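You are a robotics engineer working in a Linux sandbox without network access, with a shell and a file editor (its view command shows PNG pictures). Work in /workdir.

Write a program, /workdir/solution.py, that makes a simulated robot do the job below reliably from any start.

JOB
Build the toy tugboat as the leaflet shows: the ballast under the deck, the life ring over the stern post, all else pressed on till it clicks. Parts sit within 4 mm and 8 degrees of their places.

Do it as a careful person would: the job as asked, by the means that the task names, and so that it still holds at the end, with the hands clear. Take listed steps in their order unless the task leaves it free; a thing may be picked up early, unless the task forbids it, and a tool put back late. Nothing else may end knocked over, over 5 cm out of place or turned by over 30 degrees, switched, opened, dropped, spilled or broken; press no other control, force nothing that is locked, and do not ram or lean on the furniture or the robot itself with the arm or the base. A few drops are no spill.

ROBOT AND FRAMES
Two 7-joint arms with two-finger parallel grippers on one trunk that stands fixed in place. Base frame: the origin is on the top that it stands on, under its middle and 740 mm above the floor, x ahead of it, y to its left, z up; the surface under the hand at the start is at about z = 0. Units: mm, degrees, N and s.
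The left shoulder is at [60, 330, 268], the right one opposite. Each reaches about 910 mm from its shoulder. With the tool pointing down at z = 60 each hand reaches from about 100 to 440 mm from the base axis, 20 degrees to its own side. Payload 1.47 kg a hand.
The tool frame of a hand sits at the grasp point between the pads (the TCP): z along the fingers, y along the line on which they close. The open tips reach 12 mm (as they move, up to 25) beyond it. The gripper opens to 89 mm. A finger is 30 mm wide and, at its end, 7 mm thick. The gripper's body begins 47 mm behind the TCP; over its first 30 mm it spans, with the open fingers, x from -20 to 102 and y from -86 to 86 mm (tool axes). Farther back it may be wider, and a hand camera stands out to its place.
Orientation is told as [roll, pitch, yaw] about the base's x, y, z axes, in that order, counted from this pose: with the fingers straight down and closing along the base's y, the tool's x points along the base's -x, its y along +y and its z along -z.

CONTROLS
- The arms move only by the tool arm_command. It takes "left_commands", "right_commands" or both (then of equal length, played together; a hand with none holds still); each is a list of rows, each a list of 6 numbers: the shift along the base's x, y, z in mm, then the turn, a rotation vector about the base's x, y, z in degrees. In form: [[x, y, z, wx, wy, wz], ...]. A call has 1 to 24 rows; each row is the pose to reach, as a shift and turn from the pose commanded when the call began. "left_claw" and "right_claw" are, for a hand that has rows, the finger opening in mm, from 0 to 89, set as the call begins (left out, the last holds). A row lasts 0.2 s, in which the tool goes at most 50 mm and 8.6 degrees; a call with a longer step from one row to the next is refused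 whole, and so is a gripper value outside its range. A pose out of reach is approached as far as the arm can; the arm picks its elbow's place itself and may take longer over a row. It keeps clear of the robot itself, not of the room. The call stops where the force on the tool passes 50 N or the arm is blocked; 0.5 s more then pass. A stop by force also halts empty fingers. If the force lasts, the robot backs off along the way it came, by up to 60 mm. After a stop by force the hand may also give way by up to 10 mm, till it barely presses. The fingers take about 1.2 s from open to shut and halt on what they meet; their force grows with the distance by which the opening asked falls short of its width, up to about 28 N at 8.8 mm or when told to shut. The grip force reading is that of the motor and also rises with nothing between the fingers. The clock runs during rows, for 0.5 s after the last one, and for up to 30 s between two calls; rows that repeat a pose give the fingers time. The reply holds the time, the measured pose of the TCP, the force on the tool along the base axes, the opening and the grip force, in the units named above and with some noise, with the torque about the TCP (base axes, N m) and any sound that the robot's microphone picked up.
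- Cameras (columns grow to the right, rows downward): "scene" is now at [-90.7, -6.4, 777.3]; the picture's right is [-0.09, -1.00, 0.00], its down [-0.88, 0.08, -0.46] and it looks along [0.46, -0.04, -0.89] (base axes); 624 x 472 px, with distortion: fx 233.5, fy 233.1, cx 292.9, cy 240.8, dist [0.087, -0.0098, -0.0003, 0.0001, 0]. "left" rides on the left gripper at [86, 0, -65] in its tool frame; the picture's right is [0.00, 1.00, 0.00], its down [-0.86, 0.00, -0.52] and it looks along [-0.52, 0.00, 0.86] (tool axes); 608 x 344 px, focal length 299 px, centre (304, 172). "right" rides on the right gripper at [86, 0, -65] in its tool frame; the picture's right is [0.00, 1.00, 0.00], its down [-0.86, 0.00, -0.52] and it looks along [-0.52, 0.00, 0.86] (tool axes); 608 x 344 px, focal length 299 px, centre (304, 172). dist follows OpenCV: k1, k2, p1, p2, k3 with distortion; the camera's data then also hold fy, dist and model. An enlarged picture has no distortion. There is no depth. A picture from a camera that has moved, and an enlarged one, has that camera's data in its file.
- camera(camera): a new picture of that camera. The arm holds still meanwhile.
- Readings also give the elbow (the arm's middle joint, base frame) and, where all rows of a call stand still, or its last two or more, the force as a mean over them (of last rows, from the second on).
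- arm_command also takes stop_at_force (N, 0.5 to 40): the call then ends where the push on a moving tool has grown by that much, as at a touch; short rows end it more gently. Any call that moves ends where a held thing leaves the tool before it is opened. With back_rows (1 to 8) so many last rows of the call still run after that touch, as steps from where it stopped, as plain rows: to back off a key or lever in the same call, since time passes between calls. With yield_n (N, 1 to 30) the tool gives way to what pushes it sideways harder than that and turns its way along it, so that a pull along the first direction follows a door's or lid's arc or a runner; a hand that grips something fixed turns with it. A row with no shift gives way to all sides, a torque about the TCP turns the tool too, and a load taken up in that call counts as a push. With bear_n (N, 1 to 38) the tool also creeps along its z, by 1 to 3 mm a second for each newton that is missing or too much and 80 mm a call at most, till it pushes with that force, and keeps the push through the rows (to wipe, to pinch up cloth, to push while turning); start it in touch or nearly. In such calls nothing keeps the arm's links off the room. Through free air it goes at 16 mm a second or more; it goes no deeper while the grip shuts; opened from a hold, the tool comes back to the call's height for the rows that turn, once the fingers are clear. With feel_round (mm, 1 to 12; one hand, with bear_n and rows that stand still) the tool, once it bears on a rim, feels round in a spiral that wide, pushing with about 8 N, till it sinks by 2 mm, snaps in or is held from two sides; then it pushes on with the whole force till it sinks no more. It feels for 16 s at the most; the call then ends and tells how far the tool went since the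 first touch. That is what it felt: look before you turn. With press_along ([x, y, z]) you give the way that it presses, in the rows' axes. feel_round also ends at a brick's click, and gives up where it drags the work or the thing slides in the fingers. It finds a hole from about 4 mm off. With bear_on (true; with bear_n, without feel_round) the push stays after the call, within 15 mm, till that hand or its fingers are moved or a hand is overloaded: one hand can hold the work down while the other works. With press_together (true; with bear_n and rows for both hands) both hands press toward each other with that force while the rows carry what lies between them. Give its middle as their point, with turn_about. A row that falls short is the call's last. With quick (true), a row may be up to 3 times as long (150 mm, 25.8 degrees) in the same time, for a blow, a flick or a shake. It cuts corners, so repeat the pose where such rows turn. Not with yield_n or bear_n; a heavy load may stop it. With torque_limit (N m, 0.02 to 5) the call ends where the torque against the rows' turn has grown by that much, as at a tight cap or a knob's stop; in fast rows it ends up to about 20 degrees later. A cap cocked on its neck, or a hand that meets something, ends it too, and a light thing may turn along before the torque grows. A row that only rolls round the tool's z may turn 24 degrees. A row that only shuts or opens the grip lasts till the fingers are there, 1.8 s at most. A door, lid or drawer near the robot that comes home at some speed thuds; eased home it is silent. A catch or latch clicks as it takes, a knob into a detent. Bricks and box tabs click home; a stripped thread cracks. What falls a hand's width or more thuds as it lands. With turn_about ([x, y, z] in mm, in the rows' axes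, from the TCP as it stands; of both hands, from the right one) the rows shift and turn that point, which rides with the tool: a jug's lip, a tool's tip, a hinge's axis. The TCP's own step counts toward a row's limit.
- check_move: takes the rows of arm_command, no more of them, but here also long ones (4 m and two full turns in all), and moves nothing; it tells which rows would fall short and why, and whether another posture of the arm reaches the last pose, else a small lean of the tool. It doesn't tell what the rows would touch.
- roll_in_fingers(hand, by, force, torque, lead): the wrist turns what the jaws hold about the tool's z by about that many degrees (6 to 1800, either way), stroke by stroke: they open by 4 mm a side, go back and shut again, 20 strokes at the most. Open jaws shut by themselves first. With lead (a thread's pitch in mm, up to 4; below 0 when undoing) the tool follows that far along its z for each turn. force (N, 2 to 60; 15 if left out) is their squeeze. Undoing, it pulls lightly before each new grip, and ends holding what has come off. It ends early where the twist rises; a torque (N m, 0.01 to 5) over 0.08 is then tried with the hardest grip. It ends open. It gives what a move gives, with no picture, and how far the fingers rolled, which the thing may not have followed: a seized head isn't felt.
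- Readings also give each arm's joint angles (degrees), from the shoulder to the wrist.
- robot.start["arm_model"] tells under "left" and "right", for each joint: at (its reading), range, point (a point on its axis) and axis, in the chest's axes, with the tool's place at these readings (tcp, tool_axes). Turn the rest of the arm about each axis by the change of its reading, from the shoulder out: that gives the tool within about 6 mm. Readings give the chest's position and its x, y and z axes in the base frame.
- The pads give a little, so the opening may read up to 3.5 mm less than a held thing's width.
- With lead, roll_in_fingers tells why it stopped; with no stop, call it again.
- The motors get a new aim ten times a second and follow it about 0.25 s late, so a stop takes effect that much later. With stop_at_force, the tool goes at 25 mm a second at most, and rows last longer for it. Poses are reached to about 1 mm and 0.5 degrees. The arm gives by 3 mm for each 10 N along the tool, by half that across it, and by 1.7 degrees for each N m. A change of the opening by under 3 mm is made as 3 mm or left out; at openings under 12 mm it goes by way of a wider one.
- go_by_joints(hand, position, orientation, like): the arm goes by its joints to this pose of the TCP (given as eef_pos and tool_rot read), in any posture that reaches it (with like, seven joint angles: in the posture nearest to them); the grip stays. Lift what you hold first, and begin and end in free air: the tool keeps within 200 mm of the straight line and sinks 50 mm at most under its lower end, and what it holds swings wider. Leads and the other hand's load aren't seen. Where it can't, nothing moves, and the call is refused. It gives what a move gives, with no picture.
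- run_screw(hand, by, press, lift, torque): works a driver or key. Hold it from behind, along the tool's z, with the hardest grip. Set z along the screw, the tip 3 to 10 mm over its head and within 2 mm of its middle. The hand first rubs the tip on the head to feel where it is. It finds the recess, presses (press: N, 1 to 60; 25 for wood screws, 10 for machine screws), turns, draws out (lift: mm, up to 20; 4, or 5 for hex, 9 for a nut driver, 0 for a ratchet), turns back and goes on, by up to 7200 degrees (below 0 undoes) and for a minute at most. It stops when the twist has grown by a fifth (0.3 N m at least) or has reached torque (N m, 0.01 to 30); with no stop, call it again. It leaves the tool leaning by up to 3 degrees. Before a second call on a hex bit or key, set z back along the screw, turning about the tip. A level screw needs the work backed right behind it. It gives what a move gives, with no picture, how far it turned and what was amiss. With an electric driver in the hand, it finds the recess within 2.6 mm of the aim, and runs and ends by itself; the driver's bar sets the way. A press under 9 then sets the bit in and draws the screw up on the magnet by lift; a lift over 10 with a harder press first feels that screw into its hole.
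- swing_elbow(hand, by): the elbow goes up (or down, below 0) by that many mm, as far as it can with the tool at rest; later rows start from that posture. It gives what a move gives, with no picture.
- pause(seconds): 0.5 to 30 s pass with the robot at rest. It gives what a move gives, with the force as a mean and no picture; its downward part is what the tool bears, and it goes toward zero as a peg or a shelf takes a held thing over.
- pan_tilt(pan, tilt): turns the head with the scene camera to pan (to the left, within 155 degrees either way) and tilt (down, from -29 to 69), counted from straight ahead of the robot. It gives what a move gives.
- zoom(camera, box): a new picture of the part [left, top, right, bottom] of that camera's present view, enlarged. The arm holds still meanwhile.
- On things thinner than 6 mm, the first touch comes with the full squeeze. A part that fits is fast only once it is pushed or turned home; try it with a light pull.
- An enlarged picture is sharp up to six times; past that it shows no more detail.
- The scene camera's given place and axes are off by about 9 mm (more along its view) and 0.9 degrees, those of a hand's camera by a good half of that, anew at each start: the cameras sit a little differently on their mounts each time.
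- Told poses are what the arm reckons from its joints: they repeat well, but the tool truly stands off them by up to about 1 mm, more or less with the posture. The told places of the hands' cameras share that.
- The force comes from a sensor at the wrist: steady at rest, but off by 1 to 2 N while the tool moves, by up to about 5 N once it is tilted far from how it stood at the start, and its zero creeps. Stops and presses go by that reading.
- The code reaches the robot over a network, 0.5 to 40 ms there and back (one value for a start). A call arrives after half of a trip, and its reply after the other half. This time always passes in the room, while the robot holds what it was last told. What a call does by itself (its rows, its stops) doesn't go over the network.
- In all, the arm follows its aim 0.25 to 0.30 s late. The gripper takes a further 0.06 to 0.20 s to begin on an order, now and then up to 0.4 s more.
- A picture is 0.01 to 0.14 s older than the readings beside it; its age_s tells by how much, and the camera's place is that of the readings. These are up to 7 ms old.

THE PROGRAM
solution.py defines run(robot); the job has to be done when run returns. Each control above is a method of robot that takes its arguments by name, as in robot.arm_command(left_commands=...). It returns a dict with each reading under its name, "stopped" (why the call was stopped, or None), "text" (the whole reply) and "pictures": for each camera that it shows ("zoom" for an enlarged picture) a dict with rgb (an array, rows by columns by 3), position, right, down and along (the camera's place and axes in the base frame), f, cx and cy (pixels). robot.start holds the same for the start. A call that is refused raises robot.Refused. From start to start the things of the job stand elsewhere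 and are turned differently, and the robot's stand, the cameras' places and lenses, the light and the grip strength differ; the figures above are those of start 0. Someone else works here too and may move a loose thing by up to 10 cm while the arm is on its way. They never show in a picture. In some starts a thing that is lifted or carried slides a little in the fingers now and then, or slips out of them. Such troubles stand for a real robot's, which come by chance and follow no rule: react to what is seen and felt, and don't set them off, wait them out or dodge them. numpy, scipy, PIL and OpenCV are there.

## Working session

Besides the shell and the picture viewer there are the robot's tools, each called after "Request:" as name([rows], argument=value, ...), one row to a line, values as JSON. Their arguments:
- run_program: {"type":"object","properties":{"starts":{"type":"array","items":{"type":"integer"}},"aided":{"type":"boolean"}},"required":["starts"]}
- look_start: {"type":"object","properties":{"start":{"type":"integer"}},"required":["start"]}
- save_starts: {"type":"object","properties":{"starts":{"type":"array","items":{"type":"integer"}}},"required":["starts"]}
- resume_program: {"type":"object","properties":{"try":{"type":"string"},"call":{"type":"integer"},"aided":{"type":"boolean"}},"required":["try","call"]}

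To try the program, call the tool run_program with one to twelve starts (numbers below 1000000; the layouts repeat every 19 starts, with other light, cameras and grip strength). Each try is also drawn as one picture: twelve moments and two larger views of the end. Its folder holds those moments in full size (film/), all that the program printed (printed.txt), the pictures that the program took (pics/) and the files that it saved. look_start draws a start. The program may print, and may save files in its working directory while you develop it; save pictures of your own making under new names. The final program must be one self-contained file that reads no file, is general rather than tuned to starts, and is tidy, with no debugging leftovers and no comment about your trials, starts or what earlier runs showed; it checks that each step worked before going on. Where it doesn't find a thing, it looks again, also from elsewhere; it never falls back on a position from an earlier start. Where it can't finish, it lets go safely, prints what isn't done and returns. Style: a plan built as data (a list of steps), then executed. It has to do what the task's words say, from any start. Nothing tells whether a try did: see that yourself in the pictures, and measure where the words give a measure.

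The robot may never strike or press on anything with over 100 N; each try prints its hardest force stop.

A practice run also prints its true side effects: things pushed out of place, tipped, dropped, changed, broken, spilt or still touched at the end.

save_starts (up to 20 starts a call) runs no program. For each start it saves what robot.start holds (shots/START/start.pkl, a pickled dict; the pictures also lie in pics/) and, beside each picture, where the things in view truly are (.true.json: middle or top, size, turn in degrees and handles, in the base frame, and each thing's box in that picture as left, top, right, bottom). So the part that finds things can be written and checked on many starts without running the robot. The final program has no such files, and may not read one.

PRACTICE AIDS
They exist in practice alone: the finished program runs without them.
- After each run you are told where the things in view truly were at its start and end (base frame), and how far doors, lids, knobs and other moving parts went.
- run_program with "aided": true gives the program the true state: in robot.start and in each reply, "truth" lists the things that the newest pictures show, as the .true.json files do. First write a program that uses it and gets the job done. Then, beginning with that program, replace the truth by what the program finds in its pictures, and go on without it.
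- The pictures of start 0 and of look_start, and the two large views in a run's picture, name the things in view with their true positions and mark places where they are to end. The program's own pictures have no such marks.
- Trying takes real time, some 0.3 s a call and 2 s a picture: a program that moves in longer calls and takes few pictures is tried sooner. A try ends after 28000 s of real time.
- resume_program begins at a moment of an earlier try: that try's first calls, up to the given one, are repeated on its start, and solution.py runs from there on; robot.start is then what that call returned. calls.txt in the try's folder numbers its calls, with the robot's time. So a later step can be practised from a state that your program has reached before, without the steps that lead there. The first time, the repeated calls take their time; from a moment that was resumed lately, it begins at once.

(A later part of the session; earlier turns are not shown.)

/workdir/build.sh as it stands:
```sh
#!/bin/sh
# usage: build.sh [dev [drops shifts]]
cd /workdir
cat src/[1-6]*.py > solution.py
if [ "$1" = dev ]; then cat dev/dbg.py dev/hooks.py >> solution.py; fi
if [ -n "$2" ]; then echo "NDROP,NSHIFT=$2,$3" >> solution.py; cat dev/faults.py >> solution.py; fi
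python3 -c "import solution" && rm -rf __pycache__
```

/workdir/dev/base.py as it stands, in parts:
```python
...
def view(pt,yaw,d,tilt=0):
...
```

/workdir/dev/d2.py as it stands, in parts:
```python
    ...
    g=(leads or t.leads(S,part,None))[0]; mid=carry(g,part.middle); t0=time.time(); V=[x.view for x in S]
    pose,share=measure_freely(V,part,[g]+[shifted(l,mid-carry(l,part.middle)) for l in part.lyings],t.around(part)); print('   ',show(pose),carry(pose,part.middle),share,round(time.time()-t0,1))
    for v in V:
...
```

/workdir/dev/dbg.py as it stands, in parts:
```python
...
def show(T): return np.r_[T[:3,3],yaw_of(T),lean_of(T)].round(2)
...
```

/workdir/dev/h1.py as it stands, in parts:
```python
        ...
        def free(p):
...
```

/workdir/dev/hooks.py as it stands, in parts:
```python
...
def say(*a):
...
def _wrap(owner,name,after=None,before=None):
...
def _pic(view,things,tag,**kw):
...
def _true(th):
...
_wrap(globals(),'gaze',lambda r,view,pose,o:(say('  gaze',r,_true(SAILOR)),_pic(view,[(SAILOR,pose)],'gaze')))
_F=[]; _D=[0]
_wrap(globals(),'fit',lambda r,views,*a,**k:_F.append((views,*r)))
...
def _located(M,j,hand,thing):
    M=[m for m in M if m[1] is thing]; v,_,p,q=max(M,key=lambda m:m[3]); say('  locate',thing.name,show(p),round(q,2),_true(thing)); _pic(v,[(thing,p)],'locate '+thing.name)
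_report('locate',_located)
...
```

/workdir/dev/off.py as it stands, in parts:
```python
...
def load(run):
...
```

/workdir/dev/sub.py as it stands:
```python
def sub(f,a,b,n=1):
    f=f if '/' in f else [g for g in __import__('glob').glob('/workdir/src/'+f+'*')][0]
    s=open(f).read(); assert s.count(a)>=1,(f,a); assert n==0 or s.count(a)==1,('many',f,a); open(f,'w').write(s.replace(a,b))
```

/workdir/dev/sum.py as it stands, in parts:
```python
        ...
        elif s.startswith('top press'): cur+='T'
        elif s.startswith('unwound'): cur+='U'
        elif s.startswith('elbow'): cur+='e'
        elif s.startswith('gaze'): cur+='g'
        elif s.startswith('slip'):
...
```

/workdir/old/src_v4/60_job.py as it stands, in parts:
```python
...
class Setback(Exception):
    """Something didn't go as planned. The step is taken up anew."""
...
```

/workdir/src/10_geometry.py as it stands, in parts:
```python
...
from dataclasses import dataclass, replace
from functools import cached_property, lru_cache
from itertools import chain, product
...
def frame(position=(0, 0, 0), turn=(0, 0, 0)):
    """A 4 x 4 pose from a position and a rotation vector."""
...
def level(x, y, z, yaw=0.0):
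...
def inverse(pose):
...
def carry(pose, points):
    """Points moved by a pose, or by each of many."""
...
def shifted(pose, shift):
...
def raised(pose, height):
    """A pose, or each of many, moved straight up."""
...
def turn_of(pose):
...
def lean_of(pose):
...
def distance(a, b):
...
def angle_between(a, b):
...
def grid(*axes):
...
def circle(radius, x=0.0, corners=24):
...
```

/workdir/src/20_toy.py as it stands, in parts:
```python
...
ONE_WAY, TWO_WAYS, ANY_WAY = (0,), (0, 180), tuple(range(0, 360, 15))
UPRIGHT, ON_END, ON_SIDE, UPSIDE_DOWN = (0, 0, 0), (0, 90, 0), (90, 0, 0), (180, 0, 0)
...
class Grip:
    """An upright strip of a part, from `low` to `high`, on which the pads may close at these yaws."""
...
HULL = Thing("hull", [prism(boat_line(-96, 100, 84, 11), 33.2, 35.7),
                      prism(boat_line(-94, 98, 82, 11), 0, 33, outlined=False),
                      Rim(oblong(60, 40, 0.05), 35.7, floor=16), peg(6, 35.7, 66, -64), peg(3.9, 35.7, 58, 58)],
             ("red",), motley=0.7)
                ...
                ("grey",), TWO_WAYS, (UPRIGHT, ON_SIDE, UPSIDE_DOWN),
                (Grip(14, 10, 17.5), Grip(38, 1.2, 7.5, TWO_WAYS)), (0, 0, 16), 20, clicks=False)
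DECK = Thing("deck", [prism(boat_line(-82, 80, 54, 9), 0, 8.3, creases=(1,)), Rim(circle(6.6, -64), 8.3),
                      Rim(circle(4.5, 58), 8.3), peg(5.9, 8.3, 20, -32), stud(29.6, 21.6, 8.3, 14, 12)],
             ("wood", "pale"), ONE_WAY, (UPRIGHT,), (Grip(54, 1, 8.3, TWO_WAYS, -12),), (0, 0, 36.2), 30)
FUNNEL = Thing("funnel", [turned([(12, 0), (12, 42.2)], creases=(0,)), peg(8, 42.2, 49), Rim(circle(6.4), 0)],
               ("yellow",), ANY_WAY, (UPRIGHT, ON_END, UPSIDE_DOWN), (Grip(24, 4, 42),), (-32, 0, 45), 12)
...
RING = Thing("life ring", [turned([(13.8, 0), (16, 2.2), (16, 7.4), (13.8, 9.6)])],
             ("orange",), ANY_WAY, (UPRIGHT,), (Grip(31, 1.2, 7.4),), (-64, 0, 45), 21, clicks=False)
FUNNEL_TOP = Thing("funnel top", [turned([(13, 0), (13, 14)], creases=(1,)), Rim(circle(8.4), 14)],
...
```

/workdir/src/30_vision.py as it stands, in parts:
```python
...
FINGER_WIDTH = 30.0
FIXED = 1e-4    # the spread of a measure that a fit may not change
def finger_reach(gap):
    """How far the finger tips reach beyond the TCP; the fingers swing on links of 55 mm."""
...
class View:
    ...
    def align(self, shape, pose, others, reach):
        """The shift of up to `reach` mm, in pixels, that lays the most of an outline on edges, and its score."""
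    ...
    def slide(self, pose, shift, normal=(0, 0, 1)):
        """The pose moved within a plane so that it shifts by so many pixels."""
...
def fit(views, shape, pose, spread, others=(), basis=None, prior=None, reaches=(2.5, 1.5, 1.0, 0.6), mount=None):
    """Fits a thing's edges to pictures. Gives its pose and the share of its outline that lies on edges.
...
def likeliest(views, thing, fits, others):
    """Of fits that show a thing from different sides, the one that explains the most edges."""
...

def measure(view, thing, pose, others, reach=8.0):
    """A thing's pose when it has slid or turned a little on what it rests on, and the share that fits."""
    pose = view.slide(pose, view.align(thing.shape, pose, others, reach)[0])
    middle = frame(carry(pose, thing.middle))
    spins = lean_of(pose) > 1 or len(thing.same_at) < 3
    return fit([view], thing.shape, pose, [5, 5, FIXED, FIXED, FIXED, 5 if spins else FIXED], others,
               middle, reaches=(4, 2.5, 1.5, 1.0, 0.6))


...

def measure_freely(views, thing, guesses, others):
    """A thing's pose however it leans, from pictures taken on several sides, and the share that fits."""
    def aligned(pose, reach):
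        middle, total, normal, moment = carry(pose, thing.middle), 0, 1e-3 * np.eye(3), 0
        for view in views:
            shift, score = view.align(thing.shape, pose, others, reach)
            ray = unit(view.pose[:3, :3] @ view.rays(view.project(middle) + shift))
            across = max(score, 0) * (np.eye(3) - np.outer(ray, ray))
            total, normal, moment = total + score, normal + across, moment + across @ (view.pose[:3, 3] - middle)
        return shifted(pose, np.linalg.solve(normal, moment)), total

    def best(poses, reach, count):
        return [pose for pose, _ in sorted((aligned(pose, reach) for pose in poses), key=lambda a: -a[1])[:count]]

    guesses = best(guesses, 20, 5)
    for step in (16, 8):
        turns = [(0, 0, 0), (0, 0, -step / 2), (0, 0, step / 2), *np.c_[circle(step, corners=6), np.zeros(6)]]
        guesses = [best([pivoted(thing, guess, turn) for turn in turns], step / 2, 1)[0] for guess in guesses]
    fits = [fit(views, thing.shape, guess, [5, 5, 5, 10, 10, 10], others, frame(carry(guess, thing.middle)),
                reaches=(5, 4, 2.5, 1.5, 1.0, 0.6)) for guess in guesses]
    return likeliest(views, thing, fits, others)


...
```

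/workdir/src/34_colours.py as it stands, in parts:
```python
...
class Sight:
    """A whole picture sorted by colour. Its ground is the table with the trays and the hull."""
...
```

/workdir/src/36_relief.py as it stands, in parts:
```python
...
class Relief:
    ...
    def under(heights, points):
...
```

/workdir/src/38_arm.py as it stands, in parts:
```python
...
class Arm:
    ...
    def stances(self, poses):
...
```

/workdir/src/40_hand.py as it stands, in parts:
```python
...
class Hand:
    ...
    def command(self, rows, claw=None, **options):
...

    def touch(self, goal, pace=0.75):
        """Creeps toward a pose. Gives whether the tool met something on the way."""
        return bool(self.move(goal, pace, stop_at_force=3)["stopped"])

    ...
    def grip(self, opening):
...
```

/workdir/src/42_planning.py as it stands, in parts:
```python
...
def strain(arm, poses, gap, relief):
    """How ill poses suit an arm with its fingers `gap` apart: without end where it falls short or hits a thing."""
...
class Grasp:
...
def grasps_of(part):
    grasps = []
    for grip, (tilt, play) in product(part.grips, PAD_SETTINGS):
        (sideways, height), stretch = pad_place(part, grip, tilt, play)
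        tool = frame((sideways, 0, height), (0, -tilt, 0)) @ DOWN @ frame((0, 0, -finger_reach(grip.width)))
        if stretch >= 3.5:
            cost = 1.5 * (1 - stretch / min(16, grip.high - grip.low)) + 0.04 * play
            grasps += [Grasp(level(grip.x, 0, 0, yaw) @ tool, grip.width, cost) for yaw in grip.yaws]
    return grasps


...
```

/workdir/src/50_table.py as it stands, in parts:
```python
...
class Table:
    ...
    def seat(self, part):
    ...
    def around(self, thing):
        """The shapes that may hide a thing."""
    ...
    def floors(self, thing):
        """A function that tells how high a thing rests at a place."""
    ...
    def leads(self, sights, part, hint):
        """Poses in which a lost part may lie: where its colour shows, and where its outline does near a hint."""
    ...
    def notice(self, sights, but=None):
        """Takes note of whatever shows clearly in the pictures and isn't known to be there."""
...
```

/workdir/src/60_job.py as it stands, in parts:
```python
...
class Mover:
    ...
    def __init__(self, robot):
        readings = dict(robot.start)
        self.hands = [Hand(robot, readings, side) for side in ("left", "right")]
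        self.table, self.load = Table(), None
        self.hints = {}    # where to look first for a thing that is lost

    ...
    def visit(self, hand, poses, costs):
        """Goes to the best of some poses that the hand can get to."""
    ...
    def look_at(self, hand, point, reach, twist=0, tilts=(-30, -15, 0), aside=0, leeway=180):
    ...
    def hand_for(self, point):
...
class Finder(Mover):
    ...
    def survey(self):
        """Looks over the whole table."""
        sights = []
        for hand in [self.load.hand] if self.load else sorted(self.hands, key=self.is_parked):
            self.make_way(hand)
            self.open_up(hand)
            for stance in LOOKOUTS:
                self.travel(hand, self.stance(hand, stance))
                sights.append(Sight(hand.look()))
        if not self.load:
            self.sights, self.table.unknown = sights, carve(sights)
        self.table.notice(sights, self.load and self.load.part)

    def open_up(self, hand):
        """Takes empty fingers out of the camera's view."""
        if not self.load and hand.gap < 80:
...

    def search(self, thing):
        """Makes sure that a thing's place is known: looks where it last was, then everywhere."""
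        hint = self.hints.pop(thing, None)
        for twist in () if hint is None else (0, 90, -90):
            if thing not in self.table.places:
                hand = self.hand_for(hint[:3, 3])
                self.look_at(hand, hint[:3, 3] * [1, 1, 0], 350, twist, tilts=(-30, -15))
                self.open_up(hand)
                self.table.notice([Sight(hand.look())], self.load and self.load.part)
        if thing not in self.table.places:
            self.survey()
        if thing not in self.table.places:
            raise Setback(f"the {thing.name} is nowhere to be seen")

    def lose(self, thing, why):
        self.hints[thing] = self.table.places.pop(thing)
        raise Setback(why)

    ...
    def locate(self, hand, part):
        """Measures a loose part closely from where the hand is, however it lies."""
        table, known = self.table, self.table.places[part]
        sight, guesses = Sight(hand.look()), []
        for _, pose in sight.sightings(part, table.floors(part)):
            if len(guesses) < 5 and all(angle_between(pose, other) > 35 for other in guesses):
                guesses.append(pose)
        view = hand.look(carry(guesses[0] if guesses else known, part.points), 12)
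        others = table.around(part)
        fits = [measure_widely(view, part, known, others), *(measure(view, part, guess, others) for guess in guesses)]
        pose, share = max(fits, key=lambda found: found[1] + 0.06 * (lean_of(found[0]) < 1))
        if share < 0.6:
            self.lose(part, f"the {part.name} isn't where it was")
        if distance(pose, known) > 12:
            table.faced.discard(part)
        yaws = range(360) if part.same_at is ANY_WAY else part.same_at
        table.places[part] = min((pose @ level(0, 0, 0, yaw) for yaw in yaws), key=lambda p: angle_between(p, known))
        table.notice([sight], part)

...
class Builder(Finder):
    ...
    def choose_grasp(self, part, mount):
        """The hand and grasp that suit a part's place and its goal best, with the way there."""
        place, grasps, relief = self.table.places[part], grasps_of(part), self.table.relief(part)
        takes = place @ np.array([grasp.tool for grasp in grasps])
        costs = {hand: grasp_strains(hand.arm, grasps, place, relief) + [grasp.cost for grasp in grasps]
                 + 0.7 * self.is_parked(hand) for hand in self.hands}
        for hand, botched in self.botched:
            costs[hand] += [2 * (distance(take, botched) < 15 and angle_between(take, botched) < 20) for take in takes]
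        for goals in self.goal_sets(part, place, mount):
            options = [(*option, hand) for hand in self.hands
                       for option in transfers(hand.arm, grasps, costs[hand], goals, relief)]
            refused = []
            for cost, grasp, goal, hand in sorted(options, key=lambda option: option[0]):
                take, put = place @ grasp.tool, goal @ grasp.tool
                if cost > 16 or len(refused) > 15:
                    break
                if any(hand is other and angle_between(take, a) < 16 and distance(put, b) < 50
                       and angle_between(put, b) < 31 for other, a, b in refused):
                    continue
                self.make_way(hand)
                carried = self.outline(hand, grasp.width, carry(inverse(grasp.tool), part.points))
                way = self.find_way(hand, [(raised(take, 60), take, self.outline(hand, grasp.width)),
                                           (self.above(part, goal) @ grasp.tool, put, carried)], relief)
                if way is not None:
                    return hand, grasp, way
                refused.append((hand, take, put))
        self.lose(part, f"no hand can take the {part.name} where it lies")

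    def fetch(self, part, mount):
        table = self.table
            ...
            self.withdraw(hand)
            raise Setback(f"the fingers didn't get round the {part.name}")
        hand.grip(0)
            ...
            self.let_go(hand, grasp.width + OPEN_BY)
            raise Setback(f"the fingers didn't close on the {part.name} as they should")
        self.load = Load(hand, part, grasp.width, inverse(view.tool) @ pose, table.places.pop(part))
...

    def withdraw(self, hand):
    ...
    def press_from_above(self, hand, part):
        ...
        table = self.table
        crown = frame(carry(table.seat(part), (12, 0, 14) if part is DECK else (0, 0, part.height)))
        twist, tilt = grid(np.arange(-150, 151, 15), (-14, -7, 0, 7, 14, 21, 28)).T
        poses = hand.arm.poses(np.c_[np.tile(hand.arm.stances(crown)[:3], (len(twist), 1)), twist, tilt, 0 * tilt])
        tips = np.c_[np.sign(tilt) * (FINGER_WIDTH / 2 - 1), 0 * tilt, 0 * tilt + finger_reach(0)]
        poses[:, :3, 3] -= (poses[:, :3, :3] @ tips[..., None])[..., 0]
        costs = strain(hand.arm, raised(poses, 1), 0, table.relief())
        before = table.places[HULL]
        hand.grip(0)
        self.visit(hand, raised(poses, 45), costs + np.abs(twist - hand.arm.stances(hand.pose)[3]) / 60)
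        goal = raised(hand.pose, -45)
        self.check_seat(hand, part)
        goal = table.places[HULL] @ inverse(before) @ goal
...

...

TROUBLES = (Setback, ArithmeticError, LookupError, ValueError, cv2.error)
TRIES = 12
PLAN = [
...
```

View /tmp/m.png

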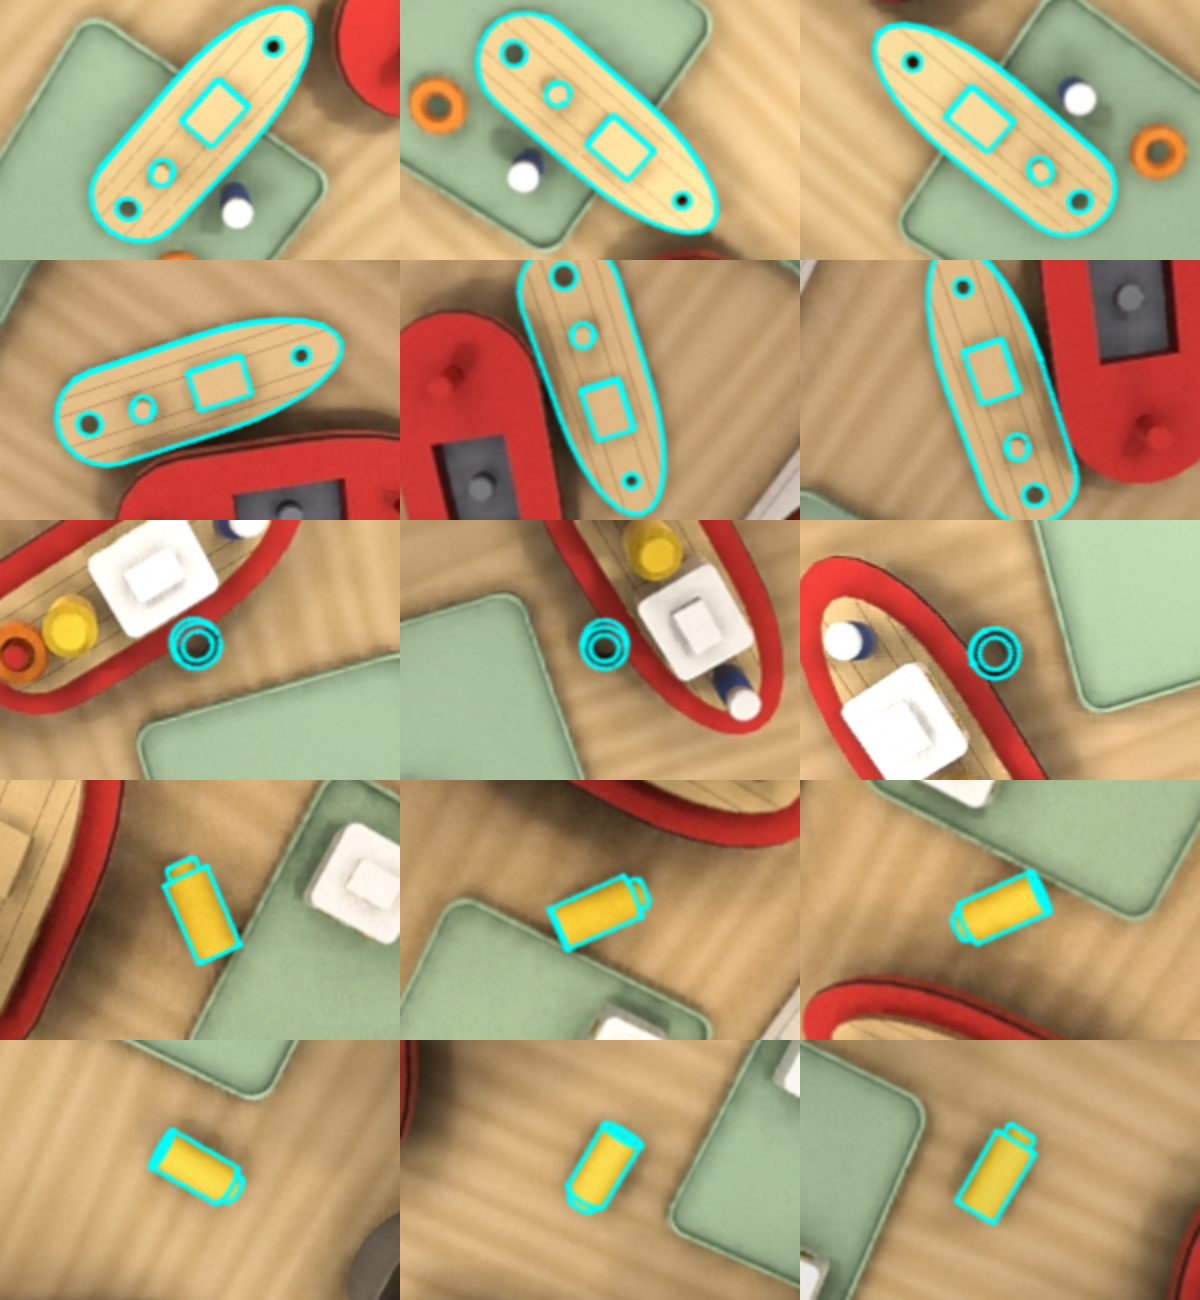

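```bash
cd /workdir && cat > /tmp/e.py <<'E'
exec(open('dev/sub.py').read())
sub('30','''def measure(view, thing, pose, others, reach=8.0):
    """A thing's pose when it has slid or turned a little on what it rests on, and the share that fits."""
    pose = view.slide(pose, view.align(thing.shape, pose, others, reach)[0])
    middle = frame(carry(pose, thing.middle))
    spins = lean_of(pose) > 1 or len(thing.same_at) < 3
    return fit([view], thing.shape, pose, [5, 5, FIXED, FIXED, FIXED, 5 if spins else FIXED], others,
               middle, reaches=(4, 2.5, 1.5, 1.0, 0.6))
''','''def flattened(thing, pose, floor):
    """The pose at rest on the floor that comes nearest to a pose."""
    middle = carry(pose, thing.middle)
    lying = min((lying @ level(0, 0, 0, yaw) for lying in thing.lyings for yaw in thing.same_at),
                key=lambda lying: angle_between(lying, pose))
    return level(*middle[:2], floor(middle), turn_of(pose @ inverse(lying))[2]) @ lying


def fit_on_floor(views, thing, pose, others):
    spins = lean_of(pose) > 1 or thing.same_at is not ANY_WAY
    return fit(views, thing.shape, pose, [5, 5, FIXED, FIXED, FIXED, 5 if spins else FIXED], others,
               frame(carry(pose, thing.middle)), reaches=(4, 2.5, 1.5, 1.0, 0.6))


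def measure(view, thing, pose, others, reach=8.0):
    """A thing's pose when it has slid or turned a little on what it rests on, and the share that fits."""
    return fit_on_floor([view], thing, view.slide(pose, view.align(thing.shape, pose, others, reach)[0]), others)
''')
sub('30','def measure_freely(views, thing, guesses, others):','def measure_freely(views, thing, guess, others, floor):')
sub('30','''    guesses = best(guesses, 20, 5)
''','''    shift = carry(guess, thing.middle)
    guesses = best([guess, *(shifted(lying, shift - carry(lying, thing.middle)) for lying in thing.lyings)], 20, 6)
''')
sub('30','''    return likeliest(views, thing, fits, others)
''','''    free = likeliest(views, thing, fits, others)
    flat = fit_on_floor(views, thing, flattened(thing, free[0], floor), others)
    return flat if flat[1] > free[1] - 0.05 else free
''')
# ---- grips
sub('20','Grip(14, 10, 17.5)','Grip(14, 9.4, 17.5)')
sub('20','''(UPRIGHT,), (Grip(54, 1, 8.3, TWO_WAYS, -12),), (0, 0, 36.2), 30)''','''(UPRIGHT,),
             (Grip(54, 1, 8.3, TWO_WAYS, -12), Grip(21.6, 9, 14, TWO_WAYS, 12)), (0, 0, 36.2), 30)''')
sub('20','Grip(31, 1.2, 7.4)','Grip(31, 0.9, 7.4)')
sub('42','''            cost = 1.5 * (1 - stretch / min(16, grip.high - grip.low)) + 0.04 * play
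            grasps += [Grasp(level(grip.x, 0, 0, yaw) @ tool, grip.width, cost) for yaw in grip.yaws]''',
'''            cost = 0.1 * (16 - stretch) + 0.9 * max(7.5 - stretch, 0) + 0.04 * play
            grasps += [Grasp(level(grip.x, 0, 0, yaw) @ shifted(tool, (aside, 0, 0)), grip.width, cost + abs(aside) / 3)
                       for yaw in grip.yaws for aside in ((0, -9, 9) if tilt == 0 else (0,))]''')
sub('60','cost > 16 or','cost > 22 or')
# ---- finder
s=open('src/60_job.py').read()
a=s.index('    def search(self, thing):'); b=s.index('    def lose(self')
s=s[:a]+'''    def glance(self, point, twist):
        """Looks over the table round a point."""
        hand = self.hand_for(point)
        self.look_at(hand, point * [1, 1, 0], 350, twist, tilts=(-30, -15))
        self.open_up(hand)
        sights = [Sight(hand.look())]
        self.table.notice(sights, self.load and self.load.part)
        return sights

    def search(self, thing):
        """Makes sure that a thing's place is known: looks where it last was, then everywhere."""
        table, hint, examined = self.table, self.hints.get(thing), []
        looks = [] if hint is None else [partial(self.glance, hint[:3, 3], twist) for twist in (0, 90, -90)]
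        for look in (*looks, self.survey):
            if thing in table.places:
                return
            sights = look()
            if thing is HULL:
                continue
            table.places.pop(thing, None)
            for lead in table.leads(sights, thing, hint):
                if thing not in table.places and len(examined) < 6 and all(
                        np.linalg.norm(carry(lead, thing.middle) - middle) > 20 for middle in examined):
                    examined.append(carry(lead, thing.middle))
                    self.examine(thing, lead)
        if thing not in table.places:
            raise Setback(f"the {thing.name} is nowhere to be seen")

    def examine(self, part, lead):
        """Looks from three sides at a part that may lie askew, and notes its place if it is there."""
        table, middle, views = self.table, carry(lead, part.middle), []
        hand = self.hand_for(middle)
        for twist in (-80, 0, 80):
            with suppress(Setback):
                self.look_at(hand, middle, 210, twist, tilts=(-15, 0), leeway=35)
                views.append(hand.look(carry(lead, part.points), 25))
        if len(views) > 1:
            pose, share = measure_freely(views, part, lead, table.around(part), table.floors(part))
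            if share > 0.7:
                table.places[part] = pose
                table.faced.discard(part)

'''+s[b:]
open('src/60_job.py','w').write(s)
sub('60','''        self.table.notice(sights, self.load and self.load.part)

    def open_up''','''        self.table.notice(sights, self.load and self.load.part)
        return sights

    def open_up''')
sub('10','import cached_property, lru_cache','import cached_property, lru_cache, partial')
sub('60','''        pose, share = max(fits, key=lambda found: found[1] + 0.06 * (lean_of(found[0]) < 1))
        if share < 0.6:''','''        pose, share = fits[0] if fits[0][1] > 0.85 and part in self.hints else likeliest([view], part, fits, others)
        if share < 0.6:''')
sub('60','''        self.lose(part, f"no hand can take the {part.name} where it lies")
''','''        if part in self.hints:
            self.drag(part)
        self.lose(part, f"no hand can take the {part.name} where it lies")

    def point_at(self, hand, crown, relief):
        """Brings the tips of the shut fingers 45 mm over a point. Gives the pose in which they touch it."""
        twist, tilt = grid(np.arange(-150, 151, 15), (-14, -7, 0, 7, 14, 21, 28)).T
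        poses = hand.arm.poses(np.c_[np.tile(hand.arm.stances(frame(crown))[:3], (len(twist), 1)), twist, tilt, 0 * tilt])
        tips = np.c_[np.sign(tilt) * (FINGER_WIDTH / 2 - 1), 0 * tilt, 0 * tilt + finger_reach(0)]
        poses[:, :3, 3] -= (poses[:, :3, :3] @ tips[..., None])[..., 0]
        costs = strain(hand.arm, raised(poses, 1), 0, relief) + np.abs(twist - hand.arm.stances(hand.pose)[3]) / 60
        hand.grip(0)
        self.visit(hand, raised(poses, 45), costs)
        return raised(hand.pose, -45)

    def drag(self, part):
        """Draws a part toward free ground under the finger tips."""
        place, relief = self.table.places[part], self.table.relief(part)
        points, pulls = carry(place, part.points), np.c_[circle(35, corners=12), np.zeros(12)]
        swept = points + pulls[:, None, None] * np.array([0.3, 0.6, 1])[:, None, None]
        crowding = sum(np.maximum(relief.under(heights, swept) - swept[..., 2], 0).mean((1, 2))
                       for heights in (relief.exact, relief.spread, relief.wide))
        crown = np.r_[carry(place, part.middle)[:2], points[:, 2].max()]
        hand = self.hand_for(crown)
        goal, idle = self.point_at(hand, crown, relief), hand.force
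        if hand.touch(raised(goal, -np.ptp(points[:, 2])), pace=2):
            hand.drag(pulls[crowding.argmin()], idle)
        self.withdraw(hand)
''')
sub('60','''        crown = frame(carry(table.seat(part), (12, 0, 14) if part is DECK else (0, 0, part.height)))
        twist, tilt = grid(np.arange(-150, 151, 15), (-14, -7, 0, 7, 14, 21, 28)).T
        poses = hand.arm.poses(np.c_[np.tile(hand.arm.stances(crown)[:3], (len(twist), 1)), twist, tilt, 0 * tilt])
        tips = np.c_[np.sign(tilt) * (FINGER_WIDTH / 2 - 1), 0 * tilt, 0 * tilt + finger_reach(0)]
        poses[:, :3, 3] -= (poses[:, :3, :3] @ tips[..., None])[..., 0]
        costs = strain(hand.arm, raised(poses, 1), 0, table.relief())
        before = table.places[HULL]
        hand.grip(0)
        self.visit(hand, raised(poses, 45), costs + np.abs(twist - hand.arm.stances(hand.pose)[3]) / 60)
        goal = raised(hand.pose, -45)
''','''        crown = carry(table.seat(part), (12, 0, 14) if part is DECK else (0, 0, part.height))
        before, goal = table.places[HULL], self.point_at(hand, crown, table.relief())
''')
sub('60','''            raise Setback(f"the fingers didn't get round the {part.name}")''','''            self.lose(part, f"the fingers didn't get round the {part.name}")''')
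sub('60','''            raise Setback(f"the fingers didn't close on the {part.name} as they should")''','''            self.lose(part, f"the fingers didn't close on the {part.name} as they should")''')
sub('60','''        self.hints = {}    # where to look first for a thing that is lost''','''        self.hints = {}    # where to look first for the things that have been lost''')
sub('40','''    def touch(self, goal''','''    def drag(self, shift, idle):
        """Goes sideways while pushing down lightly."""
        rows = np.outer(np.arange(1, 9) / 8, np.r_[shift, 0, 0, 0])
        self.command(rows, bear_n=float(max(idle[2] + 4, 1)), press_along=[0, 0, -1])

    def touch(self, goal''')
sub('60','ValueError, cv2.error','ValueError, RuntimeError, cv2.error')
E
python3 /tmp/e.py && python3 - <<'E'
s=open('/workdir/dev/hooks.py').read()
s=s.replace("_F=[]; _D=[0]","""_wrap(globals(),'measure_freely',lambda r,views,thing,g,o,f:(say('  examine',thing.name,'lead',carry(g,thing.middle).round(),'->',carry(r[0],thing.middle).round(1),show(r[0])[3:].round(1),round(r[1],2),len(views),_true(thing)),[_pic(v,[(thing,r[0])],f'exam{k} '+thing.name,lead=g) for k,v in enumerate(views)]))
_wrap(Hand,'drag',lambda r,h,s,i:say('  drag',s.round()))
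_F=[]; _D=[0]""")
s=s.replace("M=[m for m in M if m[1] is thing]; v,_,p,q=max(M,key=lambda m:m[3]);","M=[m for m in M if m[1] is thing]; v,_,p,q=max(M,key=lambda m:m[3]-(distance(m[2],j.table.places[thing]) if thing in j.table.places else 0));")
open('/workdir/dev/hooks.py','w').write(s)
s=open('/workdir/dev/sum.py').read()
s=s.replace("        elif s.startswith('gaze')","        elif s.startswith('examine'): cur+='X'\n        elif s.startswith('drag'): cur+='DRAG'\n        elif s.startswith('INJECT'): cur+='{'+s[7:12].strip()+'}'\n        elif s.startswith('gaze')").replace("elif s.startswith('unwound'): cur+='U'","elif s.startswith('unwound'): pass").replace("elif s.startswith('elbow'): cur+='e'","elif s.startswith('elbow'): pass")
open('/workdir/dev/sum.py','w').write(s)
s=open('/workdir/dev/d2.py').read()
s=s.replace("[g]+[shifted(l,mid-carry(l,part.middle)) for l in part.lyings],t.around(part))","g,t.around(part),t.floors(part))")
open('/workdir/dev/d2.py','w').write(s)
E
python3 dev/d2.py; python3 dev/s4.py 19 20 21 23 24 29 32 34 35 36 37
```

```text
76 3 [array([253., 110.,   4., -89.,   0.]), array([253., 145.,   4.,  90.,   0.]), array([253., 136.,   4., -60.,   0.])] (254, 110, 20) 19.4
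    [254.02 108.04  12.12 -89.58   4.56] [254.06 108.83  22.08] 0.8576664630421503 16.7
77 3 [array([458., 231.,   0., -84.,   0.]), array([458., 231.,   0., -84.,   0.])] (461, 233, 11) 19.7
    [459.   231.77   0.   -84.4    0.  ] [459.   231.77  10.  ] 0.8380187416331994 16.6
78 3 [array([ 218., -118.,   13.,   90.,   90.]), array([ 218., -104.,   13.,  -90.,   90.]), array([158., -64.,  44.,  22.,   0.])] None 0.5
    [ 217.88 -107.73    0.      0.63    0.  ] [ 217.88 -107.73    7.  ] 0.8928571428571429 7.3
84 3 [array([ 275., -223.,   12.,   60.,   90.]), array([ 299., -182.,   12., -120.,   90.]), array([ 262., -343.,    4.,   10.,    0.])] (289, -201, 12) 0.5
    [ 272.99 -220.97   12.    -37.79   90.  ] [ 288.  -201.6   12. ] 0.8640552995391705 8.6
93 3 [array([187., -13.,  12., 180.,  90.]), array([186., -19.,  12., 165.,  90.]), array([303., -83.,   0.,   0.,   0.])] (162, -12, 12) 0.5
    [187.32 -16.38  12.   -12.65  90.  ] [163.04 -13.1   12.  ] 0.7325349301397206 8.7
19  ball:l10.9/33,74,t28/138 deck:r2.7/29,32,t-0/123 funn:r4.0/-1,1,t21/150 cabi:l1.9/-21,-16,t-0/134 sail:l0.3/0,-14,t-0/138 life:r5.8/7,13,t-0/132 funn:r6.0/-32,1,t21/158 whee:r2.3/-81,35,t-0/143 roof:r1.6/-64,35,t-0/160 lamp:r3.8/7,5,t14/176 6
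20  ball:l9.7/-74,3,t-0/134 deck:l2.5/-140,-74,t-0/123 funn:l0.0/-4,-2,t-0/151 cabi:r0.5/-13,28,t-0/134 sail:l0.5/-6,-63,t-0/129 life:l3.6/5,-67,t-0/135 funn:l0.4/-7,-2,t-0/154 whee:r0.6/-16,28,t-0/143 roof:l1.3/-62,-70,t-0/160 lamp:l1.8/18,5,t7/175 5
21  ball:l11.1/5,-12,t14/137 deck:l4.1/-74,80,t-0/123 funn:r2.1/-7,-2,t7/151 cabi:r0.4/52,-55,t-0/134 sail:r2.0/-1,-49,t-0/129 life:l10.4/2,73,t14/137 funn:r4.9/10,-2,t21/158 whee:l1.9/-27,77,t-0/143 roof:l5.2/-24,77,t-0/160 lamp:r5.5/-6,5,t28/177 5
23  ball:l10.9/16,64,t28/138 deck:l1.5/-58,-11,t-0/123 funn:r4.6/1,4,t21/150 cabi:l2.1/-13,-10,t-0/134 sail:l0.9/-1,-9,t-0/138 life:r6.3/6,15,t-0/135 funn:r6.2/-28,4,t21/158 whee:r2.7/-79,39,t-0/143 roof:r1.8/-61,39,t-0/160 lamp:r3.8/-4,-6,t14/176 6
24  ball:l2.7/-54,64,t-0/134 deck:l5.0/48,-27,t-0/134 funn:r0.0/6,-3,t-0/151 cabi:l0.4/-76,-27,t-0/143 sail:l0.4/1,-31,t-0/129 life:l3.4/-4,-7,t-0/135 funn:r0.4/1,-3,t-0/154 whee:r0.2/-16,53,t-0/148 roof:l1.1/-58,-27,t-0/160 lamp:l0.4/39,3,t-0/173 5
29  ball:l9.6/47,-122,t28/138 deck:r2.4/23,3,t-0/123 funn:r5.3/5,3,t21/150 cabi:l3.4/-8,-46,t-0/134 sail:l1.1/12,-42,t-0/134 life:r3.6/1,3,t-0/132 funn:r6.4/-22,3,t21/158 whee:r3.0/-75,3,t-0/143 roof:r1.8/-58,3,t-0/160 lamp:r3.8/1,3,t14/176 5
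32  ball:l2.7/-57,-57,t-0/134 deck:l2.5/43,32,t-0/123 funn:l0.0/5,0,t-0/151 cabi:r0.3/-10,-55,t-0/134 sail:l0.4/-1,40,t-0/129 life:l3.4/-7,13,t-0/132 funn:l0.4/1,0,t-0/154 whee:r0.3/-12,-55,t-0/143 roof:l1.1/-56,34,t-0/160 lamp:l0.4/25,4,t-0/173 6
34  ball:l4.2/-38,-23,t-0/134 deck:l4.3/70,64,t-0/123 funn:l0.0/2,-0,t-0/151 cabi:r1.2/45,-37,t-0/134 sail:l5.2/-5,68,t14/132 life:l5.9/-7,39,t-0/135 funn:l0.4/6,-0,t-0/154 whee:l1.2/-32,70,t-0/143 roof:l1.9/-28,70,t-0/160 lamp:l0.8/-6,-5,t-0/173 6
35  ball:l9.3/-24,59,t28/138 deck:l4.9/-105,-47,t-0/123 funn:r0.0/1,0,t-0/151 cabi:r0.1/44,0,t-0/134 sail:l9.7/130,-23,t-28/133 life:l15.8/0,124,t21/138 funn:l1.7/-4,-5,t-0/154 whee:l0.2/-27,-44,t-0/143 roof:l1.7/-24,-44,t-0/160 lamp:r4.2/-2,0,t14/176 6
36  ball:l9.2/-49,-11,t7/136 deck:l5.8/-115,-104,t-0/123 funn:l0.0/-4,-4,t-0/151 cabi:r0.6/40,-46,t-0/134 sail:l10.4/128,-87,t-28/133 life:l10.7/0,63,t14/137 funn:r3.1/5,-13,t14/157 whee:r0.7/50,-46,t-0/143 roof:l3.1/-22,82,t-0/160 lamp:r5.6/6,14,t21/177 6
37  ball:r6.2/-74,41,t-0/134 deck:l2.9/-69,68,t-0/123 funn:r2.4/2,6,t14/150 cabi:r0.5/81,-47,t-0/136 sail:r0.4/5,-41,t-0/129 life:r3.6/3,-45,t-0/135 funn:r3.4/-5,6,t14/157 whee:r0.6/-83,-47,t-0/143 roof:r1.2/-68,-47,t-0/160 lamp:r2.6/1,-2,t7/175 6
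```

```bash
cd /workdir && python3 - <<'E'
exec(open('dev/sub.py').read())
sub('42','0.9 * max(7.5 - stretch, 0) +','0.9 * max(7.5 - stretch, 0) ** 2 +')
sub('60','TRIES = 12','TRIES = 10')
E
./build.sh dev 3 1
```

```text
(no output)
```

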